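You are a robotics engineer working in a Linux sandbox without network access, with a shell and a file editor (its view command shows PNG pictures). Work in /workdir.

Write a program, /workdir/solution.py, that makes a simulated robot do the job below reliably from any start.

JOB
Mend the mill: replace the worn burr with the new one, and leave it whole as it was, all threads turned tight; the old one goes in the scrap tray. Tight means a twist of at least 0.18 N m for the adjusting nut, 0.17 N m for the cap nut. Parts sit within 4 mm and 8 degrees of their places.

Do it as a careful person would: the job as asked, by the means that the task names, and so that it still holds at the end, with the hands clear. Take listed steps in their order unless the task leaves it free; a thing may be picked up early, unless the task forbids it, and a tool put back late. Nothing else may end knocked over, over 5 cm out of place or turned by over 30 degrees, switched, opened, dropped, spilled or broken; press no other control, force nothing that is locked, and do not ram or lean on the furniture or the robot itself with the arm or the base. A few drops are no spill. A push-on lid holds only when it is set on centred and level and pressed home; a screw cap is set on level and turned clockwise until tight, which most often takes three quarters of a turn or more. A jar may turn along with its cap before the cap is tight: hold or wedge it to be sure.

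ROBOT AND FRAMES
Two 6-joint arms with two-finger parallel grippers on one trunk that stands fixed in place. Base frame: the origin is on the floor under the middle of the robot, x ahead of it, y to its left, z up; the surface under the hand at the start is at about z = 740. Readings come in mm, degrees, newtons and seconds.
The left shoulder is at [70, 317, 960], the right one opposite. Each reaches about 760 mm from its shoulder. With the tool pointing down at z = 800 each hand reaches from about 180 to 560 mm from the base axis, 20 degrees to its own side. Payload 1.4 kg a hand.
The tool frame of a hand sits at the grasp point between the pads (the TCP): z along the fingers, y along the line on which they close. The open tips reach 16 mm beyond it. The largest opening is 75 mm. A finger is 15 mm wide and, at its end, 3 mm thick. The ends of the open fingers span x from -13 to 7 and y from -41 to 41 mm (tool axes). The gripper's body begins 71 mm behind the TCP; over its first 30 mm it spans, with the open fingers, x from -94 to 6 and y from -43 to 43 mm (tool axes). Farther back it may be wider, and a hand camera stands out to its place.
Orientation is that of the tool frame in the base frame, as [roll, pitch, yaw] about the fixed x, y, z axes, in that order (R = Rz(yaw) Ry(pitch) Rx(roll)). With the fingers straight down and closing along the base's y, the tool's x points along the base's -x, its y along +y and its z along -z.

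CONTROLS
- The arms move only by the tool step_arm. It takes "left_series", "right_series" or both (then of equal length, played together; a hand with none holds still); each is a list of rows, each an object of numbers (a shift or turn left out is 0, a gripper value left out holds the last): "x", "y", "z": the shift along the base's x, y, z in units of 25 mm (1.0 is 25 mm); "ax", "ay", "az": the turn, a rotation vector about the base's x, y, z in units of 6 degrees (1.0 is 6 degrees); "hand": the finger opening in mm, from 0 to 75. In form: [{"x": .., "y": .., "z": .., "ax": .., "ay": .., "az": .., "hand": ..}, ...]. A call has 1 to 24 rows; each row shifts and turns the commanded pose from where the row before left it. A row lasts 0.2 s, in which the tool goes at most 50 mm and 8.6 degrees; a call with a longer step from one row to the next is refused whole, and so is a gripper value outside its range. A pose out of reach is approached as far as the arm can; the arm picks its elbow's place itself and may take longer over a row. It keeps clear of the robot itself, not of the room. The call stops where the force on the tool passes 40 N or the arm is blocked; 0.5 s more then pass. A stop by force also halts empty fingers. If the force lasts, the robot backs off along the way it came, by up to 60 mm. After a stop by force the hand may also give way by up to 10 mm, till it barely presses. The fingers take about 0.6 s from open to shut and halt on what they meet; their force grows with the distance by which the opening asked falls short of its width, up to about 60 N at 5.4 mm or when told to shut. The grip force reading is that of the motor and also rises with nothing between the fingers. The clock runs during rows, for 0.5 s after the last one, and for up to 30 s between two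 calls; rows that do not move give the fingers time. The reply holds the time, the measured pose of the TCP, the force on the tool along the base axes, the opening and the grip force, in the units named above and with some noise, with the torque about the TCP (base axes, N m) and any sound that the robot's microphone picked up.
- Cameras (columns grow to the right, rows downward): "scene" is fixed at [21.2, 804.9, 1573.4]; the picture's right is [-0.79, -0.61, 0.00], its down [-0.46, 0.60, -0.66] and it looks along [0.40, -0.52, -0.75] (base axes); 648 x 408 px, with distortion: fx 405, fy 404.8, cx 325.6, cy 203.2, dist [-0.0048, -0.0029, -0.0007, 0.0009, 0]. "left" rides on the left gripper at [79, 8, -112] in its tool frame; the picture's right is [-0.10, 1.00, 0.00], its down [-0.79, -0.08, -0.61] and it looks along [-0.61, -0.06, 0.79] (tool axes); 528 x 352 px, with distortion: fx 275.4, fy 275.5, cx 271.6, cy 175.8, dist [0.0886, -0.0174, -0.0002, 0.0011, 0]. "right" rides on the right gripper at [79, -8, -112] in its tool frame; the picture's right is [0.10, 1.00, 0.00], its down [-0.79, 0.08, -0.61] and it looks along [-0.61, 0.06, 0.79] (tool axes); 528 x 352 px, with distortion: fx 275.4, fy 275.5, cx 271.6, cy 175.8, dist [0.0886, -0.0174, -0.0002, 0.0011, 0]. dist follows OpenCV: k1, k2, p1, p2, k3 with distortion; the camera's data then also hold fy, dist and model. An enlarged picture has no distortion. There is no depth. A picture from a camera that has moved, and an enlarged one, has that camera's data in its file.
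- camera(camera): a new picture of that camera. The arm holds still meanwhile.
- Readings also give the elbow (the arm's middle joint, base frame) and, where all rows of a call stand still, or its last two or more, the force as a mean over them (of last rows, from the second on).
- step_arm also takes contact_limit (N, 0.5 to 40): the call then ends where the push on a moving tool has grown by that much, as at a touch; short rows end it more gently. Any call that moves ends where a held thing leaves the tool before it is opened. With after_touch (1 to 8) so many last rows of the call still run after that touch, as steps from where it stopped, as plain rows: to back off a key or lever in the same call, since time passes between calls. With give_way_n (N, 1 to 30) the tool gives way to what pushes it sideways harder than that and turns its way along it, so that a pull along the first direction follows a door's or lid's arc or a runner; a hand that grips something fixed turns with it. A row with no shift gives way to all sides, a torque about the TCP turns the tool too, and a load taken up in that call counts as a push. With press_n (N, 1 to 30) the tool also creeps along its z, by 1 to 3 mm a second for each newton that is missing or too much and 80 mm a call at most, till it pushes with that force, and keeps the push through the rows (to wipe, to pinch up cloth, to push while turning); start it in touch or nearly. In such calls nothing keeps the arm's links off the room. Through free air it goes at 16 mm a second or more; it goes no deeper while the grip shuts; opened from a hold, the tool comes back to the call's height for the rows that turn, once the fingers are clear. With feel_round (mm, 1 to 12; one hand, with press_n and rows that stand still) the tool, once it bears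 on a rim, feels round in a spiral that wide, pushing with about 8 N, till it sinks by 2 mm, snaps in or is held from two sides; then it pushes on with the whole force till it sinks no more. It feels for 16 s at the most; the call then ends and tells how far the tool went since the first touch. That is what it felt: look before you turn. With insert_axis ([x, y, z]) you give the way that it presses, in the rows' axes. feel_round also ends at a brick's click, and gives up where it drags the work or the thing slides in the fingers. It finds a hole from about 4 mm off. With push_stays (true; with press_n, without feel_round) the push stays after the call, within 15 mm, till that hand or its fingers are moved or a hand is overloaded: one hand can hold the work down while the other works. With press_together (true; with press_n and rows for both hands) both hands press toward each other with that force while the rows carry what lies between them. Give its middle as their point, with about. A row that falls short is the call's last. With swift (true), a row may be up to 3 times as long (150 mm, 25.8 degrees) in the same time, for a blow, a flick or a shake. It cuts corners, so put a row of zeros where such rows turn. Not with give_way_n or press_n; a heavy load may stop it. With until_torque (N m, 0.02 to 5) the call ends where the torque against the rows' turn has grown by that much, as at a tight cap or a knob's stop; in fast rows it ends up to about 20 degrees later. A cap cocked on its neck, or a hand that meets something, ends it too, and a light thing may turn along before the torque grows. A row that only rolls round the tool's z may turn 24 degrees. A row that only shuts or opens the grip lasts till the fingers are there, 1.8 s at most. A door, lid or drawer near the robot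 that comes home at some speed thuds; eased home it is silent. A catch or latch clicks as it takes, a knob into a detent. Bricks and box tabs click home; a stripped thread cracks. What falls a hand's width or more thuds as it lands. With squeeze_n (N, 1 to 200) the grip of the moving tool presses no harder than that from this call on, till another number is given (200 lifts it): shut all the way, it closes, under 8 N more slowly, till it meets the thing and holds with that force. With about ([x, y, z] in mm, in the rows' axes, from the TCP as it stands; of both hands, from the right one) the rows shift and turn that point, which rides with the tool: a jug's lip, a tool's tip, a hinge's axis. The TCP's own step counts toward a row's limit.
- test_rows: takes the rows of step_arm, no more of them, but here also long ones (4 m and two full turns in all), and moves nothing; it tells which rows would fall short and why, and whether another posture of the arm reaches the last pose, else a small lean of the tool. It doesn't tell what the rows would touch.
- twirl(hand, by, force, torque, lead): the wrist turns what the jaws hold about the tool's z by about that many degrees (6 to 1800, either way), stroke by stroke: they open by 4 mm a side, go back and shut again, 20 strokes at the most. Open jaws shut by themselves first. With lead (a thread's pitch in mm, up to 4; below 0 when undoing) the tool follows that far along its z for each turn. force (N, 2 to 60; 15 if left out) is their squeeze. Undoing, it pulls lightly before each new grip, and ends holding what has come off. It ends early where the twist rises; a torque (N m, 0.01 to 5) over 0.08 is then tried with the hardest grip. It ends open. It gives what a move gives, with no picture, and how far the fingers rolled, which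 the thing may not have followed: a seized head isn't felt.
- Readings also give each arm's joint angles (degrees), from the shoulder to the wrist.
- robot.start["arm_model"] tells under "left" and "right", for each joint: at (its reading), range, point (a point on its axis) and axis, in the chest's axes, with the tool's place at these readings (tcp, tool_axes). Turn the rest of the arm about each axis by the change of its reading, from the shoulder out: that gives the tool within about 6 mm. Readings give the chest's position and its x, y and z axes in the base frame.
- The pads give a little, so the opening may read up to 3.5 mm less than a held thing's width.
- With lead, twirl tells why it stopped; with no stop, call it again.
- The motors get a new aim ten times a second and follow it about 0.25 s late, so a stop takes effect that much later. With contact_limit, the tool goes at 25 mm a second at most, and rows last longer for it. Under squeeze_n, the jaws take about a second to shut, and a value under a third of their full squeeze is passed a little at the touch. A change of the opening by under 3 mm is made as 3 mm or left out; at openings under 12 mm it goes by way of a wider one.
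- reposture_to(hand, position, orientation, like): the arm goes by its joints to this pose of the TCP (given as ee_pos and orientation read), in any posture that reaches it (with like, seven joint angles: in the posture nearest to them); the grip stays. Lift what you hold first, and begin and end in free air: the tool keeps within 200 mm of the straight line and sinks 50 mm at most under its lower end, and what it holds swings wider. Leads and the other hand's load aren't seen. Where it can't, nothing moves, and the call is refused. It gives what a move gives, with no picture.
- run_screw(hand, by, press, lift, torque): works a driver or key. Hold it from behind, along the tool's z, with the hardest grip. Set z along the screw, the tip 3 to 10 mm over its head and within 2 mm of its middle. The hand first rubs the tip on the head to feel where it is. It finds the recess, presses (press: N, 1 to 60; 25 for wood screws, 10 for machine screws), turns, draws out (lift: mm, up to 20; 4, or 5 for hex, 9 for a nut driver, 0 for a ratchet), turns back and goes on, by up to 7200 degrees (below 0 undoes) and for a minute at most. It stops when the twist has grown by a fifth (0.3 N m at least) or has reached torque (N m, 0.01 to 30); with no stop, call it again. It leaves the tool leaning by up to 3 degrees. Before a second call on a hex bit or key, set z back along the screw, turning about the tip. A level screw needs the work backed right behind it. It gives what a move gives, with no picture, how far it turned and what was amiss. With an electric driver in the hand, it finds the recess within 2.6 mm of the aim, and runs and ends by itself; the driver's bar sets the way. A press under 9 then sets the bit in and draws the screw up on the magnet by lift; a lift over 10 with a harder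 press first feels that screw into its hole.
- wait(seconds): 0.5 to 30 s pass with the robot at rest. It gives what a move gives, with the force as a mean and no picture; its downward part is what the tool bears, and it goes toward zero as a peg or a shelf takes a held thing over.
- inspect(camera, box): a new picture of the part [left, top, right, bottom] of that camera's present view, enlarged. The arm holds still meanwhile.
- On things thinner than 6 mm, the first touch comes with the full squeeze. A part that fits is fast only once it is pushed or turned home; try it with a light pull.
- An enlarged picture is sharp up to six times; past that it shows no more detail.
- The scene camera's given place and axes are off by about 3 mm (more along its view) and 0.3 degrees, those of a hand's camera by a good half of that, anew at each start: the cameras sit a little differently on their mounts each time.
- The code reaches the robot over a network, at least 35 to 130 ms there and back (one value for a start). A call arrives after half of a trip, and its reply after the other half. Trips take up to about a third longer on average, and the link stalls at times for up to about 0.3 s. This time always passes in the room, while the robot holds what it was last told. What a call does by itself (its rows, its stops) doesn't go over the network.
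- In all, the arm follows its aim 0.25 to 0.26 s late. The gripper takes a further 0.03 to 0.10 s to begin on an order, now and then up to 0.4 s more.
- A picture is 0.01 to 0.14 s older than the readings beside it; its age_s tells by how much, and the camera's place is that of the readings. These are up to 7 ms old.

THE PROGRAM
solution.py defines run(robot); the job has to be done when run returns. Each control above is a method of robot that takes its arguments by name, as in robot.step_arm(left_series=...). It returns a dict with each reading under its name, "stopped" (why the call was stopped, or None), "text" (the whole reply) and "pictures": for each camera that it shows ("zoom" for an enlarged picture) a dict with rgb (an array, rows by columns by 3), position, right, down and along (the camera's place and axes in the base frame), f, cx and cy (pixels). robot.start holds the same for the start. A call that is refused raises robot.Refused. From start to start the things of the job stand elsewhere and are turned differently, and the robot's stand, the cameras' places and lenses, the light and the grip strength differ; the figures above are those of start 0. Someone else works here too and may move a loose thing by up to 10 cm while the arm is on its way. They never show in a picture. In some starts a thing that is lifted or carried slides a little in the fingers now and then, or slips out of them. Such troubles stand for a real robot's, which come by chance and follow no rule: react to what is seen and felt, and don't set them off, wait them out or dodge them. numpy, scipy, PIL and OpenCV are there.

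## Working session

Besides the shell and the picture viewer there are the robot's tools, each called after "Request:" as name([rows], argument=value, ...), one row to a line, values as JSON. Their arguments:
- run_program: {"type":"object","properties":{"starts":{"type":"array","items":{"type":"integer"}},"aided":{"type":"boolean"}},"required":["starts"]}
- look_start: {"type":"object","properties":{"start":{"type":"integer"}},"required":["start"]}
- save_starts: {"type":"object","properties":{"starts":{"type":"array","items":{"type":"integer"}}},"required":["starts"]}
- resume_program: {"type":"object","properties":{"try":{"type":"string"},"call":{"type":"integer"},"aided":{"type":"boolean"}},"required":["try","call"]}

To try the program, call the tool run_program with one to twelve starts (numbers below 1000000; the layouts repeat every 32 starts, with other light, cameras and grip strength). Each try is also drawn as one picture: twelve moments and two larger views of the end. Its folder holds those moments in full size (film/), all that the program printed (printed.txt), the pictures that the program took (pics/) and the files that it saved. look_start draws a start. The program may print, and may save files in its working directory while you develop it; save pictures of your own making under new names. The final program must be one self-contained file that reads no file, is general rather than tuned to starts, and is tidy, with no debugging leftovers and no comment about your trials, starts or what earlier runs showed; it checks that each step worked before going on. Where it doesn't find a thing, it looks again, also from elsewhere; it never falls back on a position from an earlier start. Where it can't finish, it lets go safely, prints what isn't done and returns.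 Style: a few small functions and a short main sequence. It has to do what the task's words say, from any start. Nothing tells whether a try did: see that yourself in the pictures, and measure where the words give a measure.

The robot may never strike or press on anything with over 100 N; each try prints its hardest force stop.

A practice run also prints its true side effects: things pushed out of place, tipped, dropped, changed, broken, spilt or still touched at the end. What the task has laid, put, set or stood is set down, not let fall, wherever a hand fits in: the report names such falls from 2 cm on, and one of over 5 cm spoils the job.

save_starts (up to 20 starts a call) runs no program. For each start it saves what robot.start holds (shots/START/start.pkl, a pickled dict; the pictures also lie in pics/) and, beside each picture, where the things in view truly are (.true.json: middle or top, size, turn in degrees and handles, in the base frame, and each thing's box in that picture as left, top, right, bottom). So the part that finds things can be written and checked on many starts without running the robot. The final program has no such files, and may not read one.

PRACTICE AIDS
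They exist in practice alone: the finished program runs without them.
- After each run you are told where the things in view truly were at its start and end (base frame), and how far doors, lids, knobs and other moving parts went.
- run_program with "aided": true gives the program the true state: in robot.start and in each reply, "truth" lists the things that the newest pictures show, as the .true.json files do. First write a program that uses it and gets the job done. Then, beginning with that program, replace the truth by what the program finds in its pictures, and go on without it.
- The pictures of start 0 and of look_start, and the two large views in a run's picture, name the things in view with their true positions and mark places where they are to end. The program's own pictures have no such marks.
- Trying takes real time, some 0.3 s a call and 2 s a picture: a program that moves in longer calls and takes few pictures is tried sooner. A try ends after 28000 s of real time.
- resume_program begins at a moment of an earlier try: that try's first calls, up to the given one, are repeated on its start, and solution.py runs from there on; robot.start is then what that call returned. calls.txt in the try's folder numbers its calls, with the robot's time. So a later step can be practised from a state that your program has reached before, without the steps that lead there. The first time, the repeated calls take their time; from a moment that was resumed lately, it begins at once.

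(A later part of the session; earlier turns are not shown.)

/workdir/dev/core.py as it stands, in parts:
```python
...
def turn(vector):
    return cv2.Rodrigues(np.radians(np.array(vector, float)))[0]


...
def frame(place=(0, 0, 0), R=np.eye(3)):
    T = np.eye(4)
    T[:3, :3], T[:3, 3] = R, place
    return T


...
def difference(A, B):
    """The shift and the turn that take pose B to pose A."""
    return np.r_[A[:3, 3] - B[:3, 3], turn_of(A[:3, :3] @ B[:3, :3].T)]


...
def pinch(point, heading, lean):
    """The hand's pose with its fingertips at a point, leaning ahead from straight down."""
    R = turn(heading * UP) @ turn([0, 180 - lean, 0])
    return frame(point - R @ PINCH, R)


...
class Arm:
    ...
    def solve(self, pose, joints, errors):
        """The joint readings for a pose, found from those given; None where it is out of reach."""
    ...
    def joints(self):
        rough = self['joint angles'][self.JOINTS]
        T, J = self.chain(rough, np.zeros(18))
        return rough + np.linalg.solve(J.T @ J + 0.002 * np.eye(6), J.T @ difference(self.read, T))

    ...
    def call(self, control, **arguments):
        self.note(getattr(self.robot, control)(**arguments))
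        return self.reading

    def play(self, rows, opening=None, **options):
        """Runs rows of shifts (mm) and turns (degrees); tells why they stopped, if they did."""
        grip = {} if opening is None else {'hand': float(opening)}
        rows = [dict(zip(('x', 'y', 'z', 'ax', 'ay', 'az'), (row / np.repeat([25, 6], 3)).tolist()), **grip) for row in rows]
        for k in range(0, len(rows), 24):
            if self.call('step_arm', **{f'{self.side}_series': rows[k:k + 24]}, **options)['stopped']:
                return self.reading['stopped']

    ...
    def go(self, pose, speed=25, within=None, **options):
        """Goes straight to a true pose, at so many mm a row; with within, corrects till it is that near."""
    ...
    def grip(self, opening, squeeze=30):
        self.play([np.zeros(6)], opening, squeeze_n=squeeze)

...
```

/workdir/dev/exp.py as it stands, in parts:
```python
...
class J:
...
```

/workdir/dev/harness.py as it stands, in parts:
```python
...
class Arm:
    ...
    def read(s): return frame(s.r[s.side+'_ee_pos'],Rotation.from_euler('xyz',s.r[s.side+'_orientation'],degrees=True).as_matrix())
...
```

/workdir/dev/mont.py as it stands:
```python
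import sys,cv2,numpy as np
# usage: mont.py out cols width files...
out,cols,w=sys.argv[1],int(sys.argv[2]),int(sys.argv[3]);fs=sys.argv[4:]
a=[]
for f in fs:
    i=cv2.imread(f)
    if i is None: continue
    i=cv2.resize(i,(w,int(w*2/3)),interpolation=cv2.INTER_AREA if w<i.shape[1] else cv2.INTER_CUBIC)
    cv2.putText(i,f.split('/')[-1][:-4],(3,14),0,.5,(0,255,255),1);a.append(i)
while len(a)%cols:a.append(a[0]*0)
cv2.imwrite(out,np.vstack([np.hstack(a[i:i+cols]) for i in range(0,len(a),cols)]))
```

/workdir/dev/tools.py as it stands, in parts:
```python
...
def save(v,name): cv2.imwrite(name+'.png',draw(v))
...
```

Request:
resume_program(try="015_start14", call=1216, aided=true)

```text
start 14: the program ran to its end; ended at 1338 s after 89 calls; force stops 0; side effects: ml nut is still touched; picture: runs/016_start14/film.png
truly, at the start (base frame, mm): coffee mill middle [427.0, 182.0, 822.0], turned -64.0 degrees; grounds drawer middle [412.0, 175.0, 772.0], turned -64.0 degrees; burr middle [417.0, 31.0, 753.0], turned -149.0 degrees; copper hopper cover middle [427.0, 182.0, 865.0], turned -64.0 degrees; crank handle middle [446.0, 142.0, 901.0], turned -64.0 degrees; cap nut middle [427.0, 182.0, 903.0], turned -64.0 degrees; scrap top [524.0, -142.0, 744.0], turned 93.0 degrees; scrap tray middle [524.0, -142.0, 751.0], turned 93.0 degrees; leaflet middle [731.0, -34.0, 873.0], turned -83.0 degrees
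truly, at the end (base frame, mm): coffee mill middle [427.0, 182.0, 822.0], turned -64.0 degrees; grounds drawer middle [413.0, 175.0, 772.0], turned -64.0 degrees; grinding ring middle [427.0, 182.0, 824.0], turned -64.0 degrees; burr middle [427.0, 182.0, 831.0], turned -127.0 degrees; spacer sleeve middle [426.0, 182.0, 848.0], turned -4.0 degrees; copper hopper cover middle [281.0, 436.0, 755.0], turned -16.0 degrees; crank handle middle [454.0, 415.0, 760.0], turned 20.0 degrees; adjusting nut middle [427.0, 182.0, 867.0], turned -138.0 degrees; worn burr middle [304.0, 257.0, 753.0], turned -46.0 degrees; scrap top [524.0, -142.0, 744.0], turned 93.0 degrees; scrap tray middle [524.0, -142.0, 751.0], turned 93.0 degrees; leaflet middle [731.0, -34.0, 873.0], turned -83.0 degrees
27.0, 181.0, 919.0], -48.0, 0, [913.0, 924.0]) # 65
  mill q 0.94 [ 0.    0.05  0.11 -0.01 -0.02  0.01]
170 foot [ -1.48   0.04 168.05] tilt [ 0.35 -0.13] F [ 2.7 -1.3  0.6] [-0.01  0.03  0.06] w 30.2 ([424.0, 182.0, 914.0], -48.0, 1, [909.0, 919.0]) # 67
  mill q 0.93 [-0.38  0.1   0.03 -0.02  0.01  0.06]
167 foot [  0.2   -0.54 167.92] tilt [-0.06 -0.02] F [ 0.7 -0.8  0.3] [-0.01  0.03  0.  ] w 30.2 ([426.0, 181.0, 914.0], -48.0, 0, [909.0, 919.0]) # 69
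  mill q 0.88 [-0.   -0.19 -0.46 -0.09  0.02 -0.01]
160 foot [  0.27  -0.6  161.23] tilt [-0.31  0.03] F [ 0.8  0.5 -0.2] [0.01 0.01 0.04] w 30.2 ([426.0, 181.0, 907.0], -48.0, 0, [902.0, 912.0]) # 71
  mill q 0.91 [-0.39  0.18  0.25 -0.01  0.    0.07]
145 foot [ -0.06  -0.33 148.27] tilt [-0.75  0.16] F [-0.4  0.4  0.9] [0.   0.01 0.06] w 30.2 ([426.0, 181.0, 894.0], -48.0, 1, [889.0, 900.0]) # 73
  mill q 0.89 [ 0.5  -0.35 -0.16 -0.01 -0.03 -0.03]
130 foot [  0.67  -0.1  129.91] tilt [ 0.11 -0.12] F [-5.4  2.7 -0.4] [ 0.05  0.06 -0.05] w 30.2 ([427.0, 182.0, 876.0], -48.0, 0, [871.0, 881.0]) # 75
  mill q 0.90 [-0.51  0.32  0.06 -0.02  0.04  0.13]
124 foot [ -0.03   0.41 124.53] tilt [ 0.07 -0.14] F [ 0.  -0.5  0.4] [0.06 0.02 0.02] w 30.2 ([426.0, 182.0, 871.0], -48.0, 0, [865.0, 876.0]) # 77
  mill q 0.88 [ 0.41 -0.38  0.17 -0.02 -0.02 -0.05]
120 foot [  0.96   0.5  120.92] tilt [-0.24 -0.16] F [ 5.4 -1.3  0.7] [ 0.02  0.1  -0.03] w 30.2 ([427.0, 182.0, 867.0], -49.0, 0, [862.0, 872.0]) # 79
  mill q 0.88 [-0.18  0.01 -0.28 -0.05 -0.01  0.06]
117 foot [  1.1    0.54 120.84] tilt [-0.22 -0.06] F [ 0.7 -0.7  2.9] [0.1  0.01 0.06] w 30.2 ([427.0, 182.0, 867.0], -49.0, 0, [862.0, 872.0]) # 81
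CALL 81
  mill q 0.93 [ 0.71  0.2   0.15  0.09 -0.1  -0.07]
turn foot [  1.2   -0.06 120.71] tilt [-0.21 -0.1 ] F [ 1.9 -1.6  4.8] [-0.12  0.02  0.08] w 30.2 ([427.0, 182.0, 867.0], -79.0, 0, [862.0, 872.0]) # 83
  mill q 0.94 [ 0.42 -0.1  -0.11  0.07 -0.02 -0.14]
turn foot [  1.12  -0.75 120.46] tilt [-0.36  0.16] F [-2.2  0.2  1.5] [0.08 0.01 0.1 ] w 30.2 ([427.0, 182.0, 867.0], -108.0, 0, [862.0, 872.0]) # 85
  mill q 0.91 [ 0.29 -0.29  0.25  0.01 -0.06  0.03]
turn foot [  0.57  -1.17 120.33] tilt [-0.45  0.18] F [ 3.4 -1.5  2.9] [-0.06  0.12  0.1 ] w 30.2 ([427.0, 182.0, 867.0], -138.0, 0, [862.0, 872.0]) # 87
  mill q 0.90 [-0.03 -0.32  0.35 -0.02 -0.02  0.03]
pull foot [  0.58  -1.18 120.38] tilt [-0.41  0.15] F [-2.4  0.6 -4. ] [ 0.03 -0.08  0.11] w 30.2 ([427.0, 182.0, 867.0], -138.0, 0, [862.0, 872.0]) # 89
```

```bash
cd /workdir; cat runs/016_start14/printed.txt | cut -c1-190; tail -3 runs/016_start14/calls.txt
```

```text
  mill q 0.92 [ 1.3  -0.9  -0.31  0.   -0.05 -0.12]
[-0.4  -0.99  0.08] [-1.08 -1.55  0.67]
spacer q 0.71 [252.73 324.07 739.66] [ 0.03  0.08 57.3 ] ([258.0, 326.0, 744.0], -45.0, 0, [740.0, 749.0])
spacer q 0.67 [252.3  323.51 740.04] [-0.01  0.14 57.3 ] ([258.0, 326.0, 744.0], -45.0, 0, [740.0, 749.0])
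miss [ 0.33  0.19  0.5   0.06 -0.14 -0.03]
gripped #11 [250.4 327.3 757.1] F [-0.2 -0.5  1.2] [-0.01  0.08  0.04] w 17.2 16.8
held [-1.21 -0.23 11.78]
  held q 0.78 [ 0.26 -0.03 -1.59 -4.5  -1.62 -0.  ] [-0.95 -0.02 13.35] [0.12 0.22 0.24 0.3  0.45 0.01]
  held q 0.69 [ 0.1  -0.16 -0.25  0.05  0.2  -0.  ] [-1.09 -0.01 13.63] [0.11 0.22 0.27 0.31 0.42 0.01]
  mill q 0.93 [-0.11  0.17 -0.16  0.04  0.03  0.04]
  mill q 0.93 [-0.18 -0.31  0.28  0.04 -0.01  0.04]
182 foot [  1.89  -0.58 181.38] tilt [0.1 0.2] F [ 3.7 -2.5  0.8] [0.   0.   0.03] w 17.2 ([427.0, 182.0, 928.0], -3.0, 5, [922.0, 933.0]) # 19
  mill q 0.90 [ 0.23 -0.3   0.19  0.04 -0.03 -0.01]
177 foot [  1.23  -0.52 176.49] tilt [ 0.41 -0.11] F [ 4.7 -0.9  1. ] [-0.04  0.06 -0.02] w 17.2 ([427.0, 182.0, 923.0], -3.0, 6, [917.0, 929.0]) # 21
  mill q 0.91 [-0.07 -0.14 -0.08  0.03  0.03 -0.03]
173 foot [ -0.62   0.47 169.13] tilt [ 0.41 -0.44] F [ 7.1 -0.6  0.8] [-0.01  0.1  -0.06] w 17.2 ([425.0, 183.0, 916.0], -3.0, 6, [910.0, 921.0]) # 23
  mill q 0.92 [-0.65  0.35  0.48 -0.01 -0.07  0.15]
170 foot [  0.96  -0.6  170.7 ] tilt [-0.12 -0.1 ] F [ 6.9 -2.7  0.8] [ 0.   -0.02  0.05] w 17.2 ([426.0, 182.0, 917.0], -3.0, 5, [912.0, 923.0]) # 25
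  mill q 0.89 [ 0.58 -0.47 -0.33 -0.01 -0.02 -0.09]
167 foot [  0.31  -0.53 167.44] tilt [-0.19 -0.11] F [ 1.4 -1.3  0.8] [ 0.01  0.03 -0.01] w 17.2 ([425.0, 182.0, 914.0], -3.0, 5, [908.0, 920.0]) # 27
  mill q 0.93 [-0.48  0.63 -0.27  0.03 -0.01  0.1 ]
160 foot [  0.33  -0.45 160.9 ] tilt [-0.33 -0.04] F [ 1.1 -0.2  0.8] [0.   0.01 0.02] w 17.2 ([425.0, 182.0, 907.0], -3.0, 5, [902.0, 913.0]) # 29
  mill q 0.96 [-0.53 -0.12  0.14 -0.03 -0.01  0.08]
145 foot [  0.41  -0.65 146.2 ] tilt [-0.46  0.32] F [ 4.4 -1.6  1.8] [ 0.05  0.04 -0.05] w 17.2 ([426.0, 182.0, 893.0], -3.0, 5, [887.0, 898.0]) # 31
  mill q 0.94 [-0.22 -0.21 -0.09 -0.03  0.02  0.02]
130 foot [  0.47  -0.56 131.09] tilt [-0.16  0.2 ] F [ 1.2 -1.3  0.6] [0.04 0.06 0.07] w 17.2 ([426.0, 182.0, 878.0], -3.0, 5, [872.0, 883.0]) # 33
  mill q 0.92 [ 0.11 -0.5   0.15 -0.01  0.04 -0.02]
118 foot [  1.67  -0.42 117.54] tilt [-0.28  0.12] F [-3.9  2.4  0. ] [ 0.04  0.   -0.06] w 17.2 ([427.0, 182.0, 864.0], -3.0, 5, [859.0, 870.0]) # 35
  mill q 0.94 [-0.03 -0.11 -0.28 -0.    0.05 -0.01]
106 foot [  1.68  -0.44 107.5 ] tilt [-0.44  0.2 ] F [ 2.7 -2.1  1.2] [0.06 0.03 0.03] w 17.2 ([427.0, 182.0, 854.0], -3.0, 5, [849.0, 860.0]) # 37
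  mill q 0.96 [ 0.25 -0.48 -0.05 -0.04  0.04 -0.07]
100 foot [  1.7   -0.47 102.46] tilt [-0.42  0.16] F [-3.8  0.9  1.2] [-0.01 -0.06 -0.01] w 17.2 ([427.0, 182.0, 849.0], -3.0, 5, [844.0, 855.0]) # 39
  mill q 0.91 [-0.39  1.9   0.69  0.14 -0.16  0.29]
([427.0, 182.0, 848.0], -3.0, 0, [844.0, 853.0])
adjusting nut q 0.96 [337.34 390.13 737.64] [ 0.4  -0.36 57.3 ] ([341.0, 391.0, 745.0], -60.0, 0, [740.0, 750.0])
adjusting nut q 0.96 [337.31 390.26 738.13] [ 0.29 -0.21 57.3 ] ([341.0, 391.0, 745.0], -60.0, 0, [740.0, 750.0])
miss [ 0.06  0.26 -0.24  0.05  0.06 -0.07]
gripped #53 [335.87 391.22 756.01] F [ 0.2 -0.8  3. ] [0.01 0.08 0.01] w 30.2 27.0
held [ 2.04 -1.4  11.75]
  held q 0.89 [-0.48  1.34 -0.29 -0.03 -0.27 -0.  ] [ 2.22  0.01 12.01] [0.15 0.04 0.15 0.24 0.22 0.01]
  held q 0.94 [-0.02  0.01 -0.    0.34  0.28 -0.  ] [ 2.24  0.03 12.01] [0.14 0.04 0.14 0.23 0.21 0.01]
  mill q 0.95 [-0.27 -0.59 -0.34 -0.06  0.2  -0.16]
  mill q 0.94 [ 0.23  0.03  0.1   0.02  0.03 -0.07]
182 foot [  1.28  -0.12 180.02] tilt [ 0.07 -0.08] F [ 6.6 -2.2  1.7] [ 0.    0.07 -0.03] w 30.2 ([427.0, 182.0, 926.0], -48.0, 0, [921.0, 931.0]) # 61
  mill q 0.94 [0.01 0.26 0.15 0.03 0.01 0.01]
177 foot [  0.13  -0.5  176.5 ] tilt [ 0.23 -0.09] F [ 1.  -0.3  0.7] [0.   0.07 0.  ] w 30.2 ([426.0, 181.0, 922.0], -48.0, 0, [917.0, 928.0]) # 63
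  mill q 0.90 [-0.48  0.32 -0.02 -0.02 -0.01  0.07]
173 foot [  0.9   -0.7  172.58] tilt [-0.05  0.04] F [ 4.7 -2.3  1.4] [0.03 0.05 0.03] w 30.2 ([427.0, 181.0, 919.0], -48.0, 0, [913.0, 924.0]) # 65
  mill q 0.94 [ 0.    0.05  0.11 -0.01 -0.02  0.01]
170 foot [ -1.48   0.04 168.05] tilt [ 0.35 -0.13] F [ 2.7 -1.3  0.6] [-0.01  0.03  0.06] w 30.2 ([424.0, 182.0, 914.0], -48.0, 1, [909.0, 919.0]) # 67
  mill q 0.93 [-0.38  0.1   0.03 -0.02  0.01  0.06]
167 foot [  0.2   -0.54 167.92] tilt [-0.06 -0.02] F [ 0.7 -0.8  0.3] [-0.01  0.03  0.  ] w 30.2 ([426.0, 181.0, 914.0], -48.0, 0, [909.0, 919.0]) # 69
  mill q 0.88 [-0.   -0.19 -0.46 -0.09  0.02 -0.01]
160 foot [  0.27  -0.6  161.23] tilt [-0.31  0.03] F [ 0.8  0.5 -0.2] [0.01 0.01 0.04] w 30.2 ([426.0, 181.0, 907.0], -48.0, 0, [902.0, 912.0]) # 71
  mill q 0.91 [-0.39  0.18  0.25 -0.01  0.    0.07]
145 foot [ -0.06  -0.33 148.27] tilt [-0.75  0.16] F [-0.4  0.4  0.9] [0.   0.01 0.06] w 30.2 ([426.0, 181.0, 894.0], -48.0, 1, [889.0, 900.0]) # 73
  mill q 0.89 [ 0.5  -0.35 -0.16 -0.01 -0.03 -0.03]
130 foot [  0.67  -0.1  129.91] tilt [ 0.11 -0.12] F [-5.4  2.7 -0.4] [ 0.05  0.06 -0.05] w 30.2 ([427.0, 182.0, 876.0], -48.0, 0, [871.0, 881.0]) # 75
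  mill q 0.90 [-0.51  0.32  0.06 -0.02  0.04  0.13]
124 foot [ -0.03   0.41 124.53] tilt [ 0.07 -0.14] F [ 0.  -0.5  0.4] [0.06 0.02 0.02] w 30.2 ([426.0, 182.0, 871.0], -48.0, 0, [865.0, 876.0]) # 77
  mill q 0.88 [ 0.41 -0.38  0.17 -0.02 -0.02 -0.05]
120 foot [  0.96   0.5  120.92] tilt [-0.24 -0.16] F [ 5.4 -1.3  0.7] [ 0.02  0.1  -0.03] w 30.2 ([427.0, 182.0, 867.0], -49.0, 0, [862.0, 872.0]) # 79
  mill q 0.88 [-0.18  0.01 -0.28 -0.05 -0.01  0.06]
117 foot [  1.1    0.54 120.84] tilt [-0.22 -0.06] F [ 0.7 -0.7  2.9] [0.1  0.01 0.06] w 30.2 ([427.0, 182.0, 867.0], -49.0, 0, [862.0, 872.0]) # 81
CALL 81
  mill q 0.93 [ 0.71  0.2   0.15  0.09 -0.1  -0.07]
turn foot [  1.2   -0.06 120.71] tilt [-0.21 -0.1 ] F [ 1.9 -1.6  4.8] [-0.12  0.02  0.08] w 30.2 ([427.0, 182.0, 867.0], -79.0, 0, [862.0, 872.0]) # 83
  mill q 0.94 [ 0.42 -0.1  -0.11  0.07 -0.02 -0.14]
turn foot [  1.12  -0.75 120.46] tilt [-0.36  0.16] F [-2.2  0.2  1.5] [0.08 0.01 0.1 ] w 30.2 ([427.0, 182.0, 867.0], -108.0, 0, [862.0, 872.0]) # 85
  mill q 0.91 [ 0.29 -0.29  0.25  0.01 -0.06  0.03]
turn foot [  0.57  -1.17 120.33] tilt [-0.45  0.18] F [ 3.4 -1.5  2.9] [-0.06  0.12  0.1 ] w 30.2 ([427.0, 182.0, 867.0], -138.0, 0, [862.0, 872.0]) # 87
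  mill q 0.90 [-0.03 -0.32  0.35 -0.02 -0.02  0.03]
pull foot [  0.58  -1.18 120.38] tilt [-0.41  0.15] F [-2.4  0.6 -4. ] [ 0.03 -0.08  0.11] w 30.2 ([427.0, 182.0, 867.0], -138.0, 0, [862.0, 872.0]) # 89
1303 1335.5 s inspect
1304 1337.6 s step_arm
1305 1337.8 s inspect
```

```bash
cd /workdir; (cd runs/016_start14; python3 ../../dev/mont.py /tmp/m.png 3 640 02t.png 03t.png 04h.png 05h.png $(ls [0-9]*h.png | tail -2)); cat > solution.py <<'E'
import sys;sys.path.insert(0,'/workdir/dev')
from exp import *
def run(robot):
    j=J(robot);A=j.A;robot=j.robot
    A.go(pinch(m+[0,0,200],y0,15));A.call('wait',seconds=1)
    rng=np.random.default_rng(1);cmd=A.read.copy();c0=cmd.copy();L=[];Z=np.zeros(18)
    for k in range(110):
        d=rng.normal(size=6)*[1,1,1,.2,.2,.2]*rng.choice([.7,1.5,4])+.25*difference(c0,cmd)
        n=1 if k<70 else 3
        A.play([d/n]*n);cmd=frame(cmd[:3,3]+d[:3],turn(d[3:])@cmd[:3,:3]);o=[A.solve(cmd,A.joints(),Z),A.joints()]
        A.call('wait',seconds=.5);o.append(A.joints())
        if k%3==0: A.grip(40 if k%2 else 25)
        else: A.call('wait',seconds=1.5)
        o.append(A.joints());L.append(o)
    np.save('fr.npy',np.array(L))
E
```

```text
(no output)
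```

View /tmp/m.png

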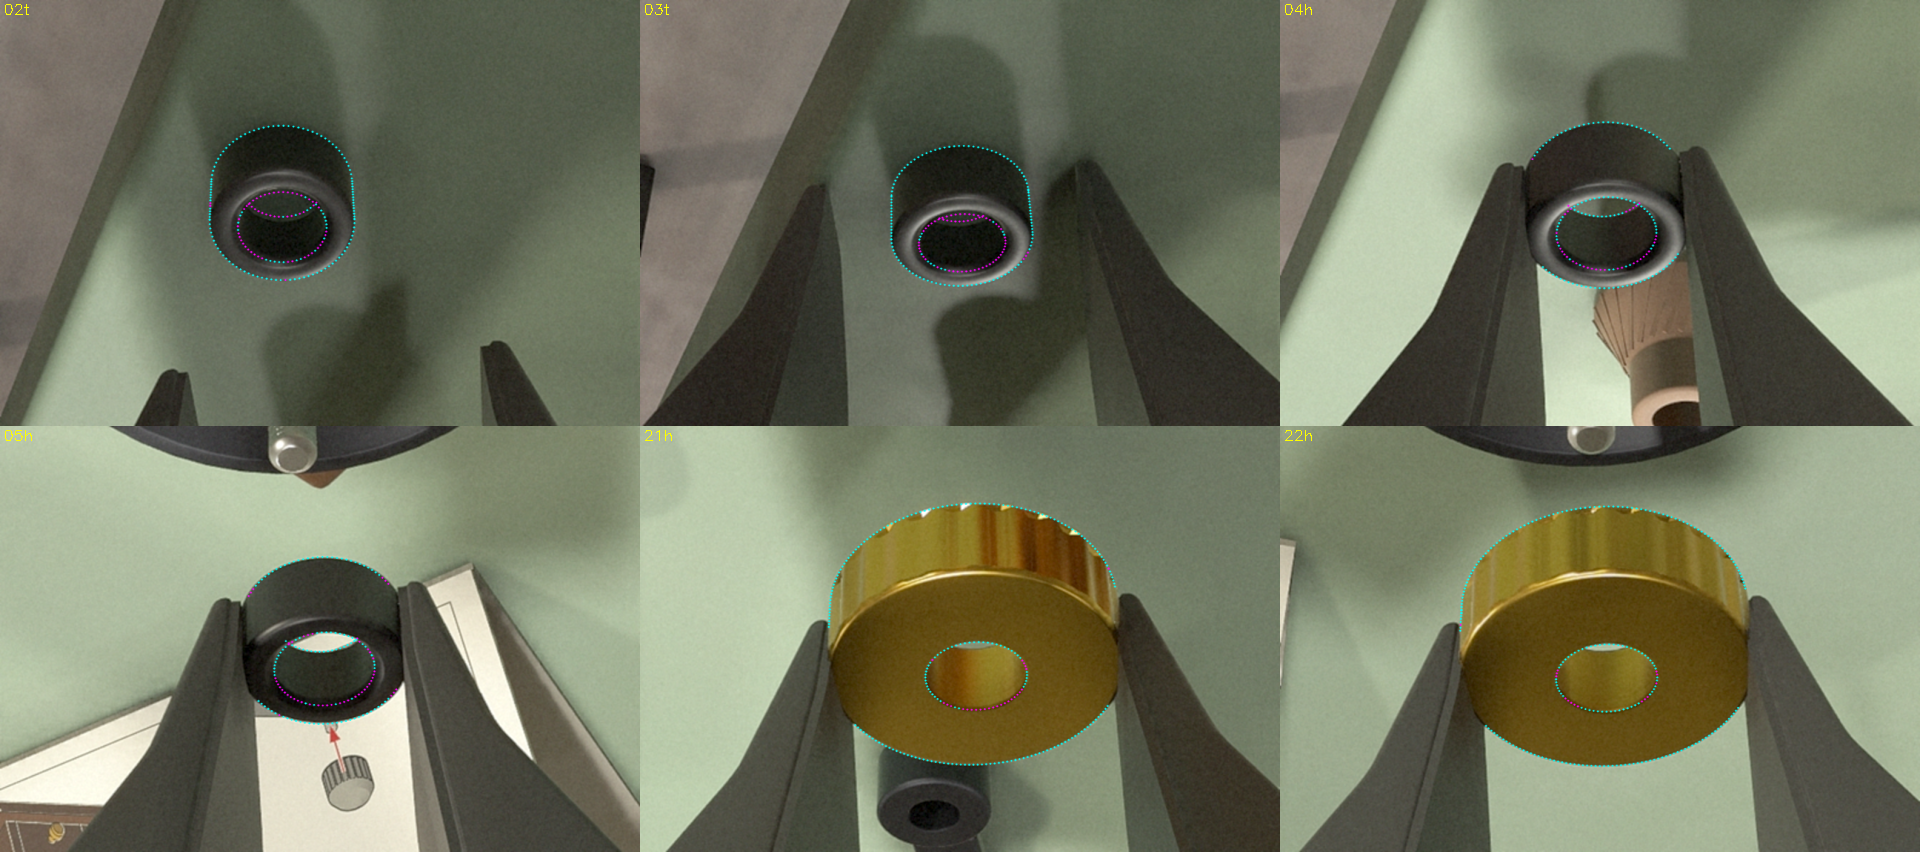

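Request:
resume_program(try="015_start14", call=1216, aided=false)

```text
start 14: the program ran to its end; ended at 1682 s after 333 calls; force stops 0; side effects: none; picture: runs/017_start14/film.png
truly, at the start (base frame, mm): coffee mill middle [427.0, 182.0, 822.0], turned -64.0 degrees; grounds drawer middle [412.0, 175.0, 772.0], turned -64.0 degrees; burr middle [417.0, 31.0, 753.0], turned -149.0 degrees; copper hopper cover middle [427.0, 182.0, 865.0], turned -64.0 degrees; crank handle middle [446.0, 142.0, 901.0], turned -64.0 degrees; cap nut middle [427.0, 182.0, 903.0], turned -64.0 degrees; scrap top [524.0, -142.0, 744.0], turned 93.0 degrees; scrap tray middle [524.0, -142.0, 751.0], turned 93.0 degrees; leaflet middle [731.0, -34.0, 873.0], turned -83.0 degrees
truly, at the end (base frame, mm): coffee mill middle [427.0, 182.0, 822.0], turned -64.0 degrees; grounds drawer middle [413.0, 175.0, 772.0], turned -64.0 degrees; grinding ring middle [428.0, 182.0, 824.0], turned -64.0 degrees; burr middle [427.0, 182.0, 831.0], turned -126.0 degrees; copper hopper cover middle [281.0, 436.0, 755.0], turned -16.0 degrees; crank handle middle [454.0, 415.0, 760.0], turned 20.0 degrees; adjusting nut middle [341.0, 391.0, 745.0], turned -60.0 degrees; worn burr middle [304.0, 257.0, 753.0], turned -46.0 degrees; scrap top [524.0, -142.0, 744.0], turned 93.0 degrees; scrap tray middle [524.0, -142.0, 751.0], turned 93.0 degrees; leaflet middle [731.0, -34.0, 873.0], turned -83.0 degrees
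```

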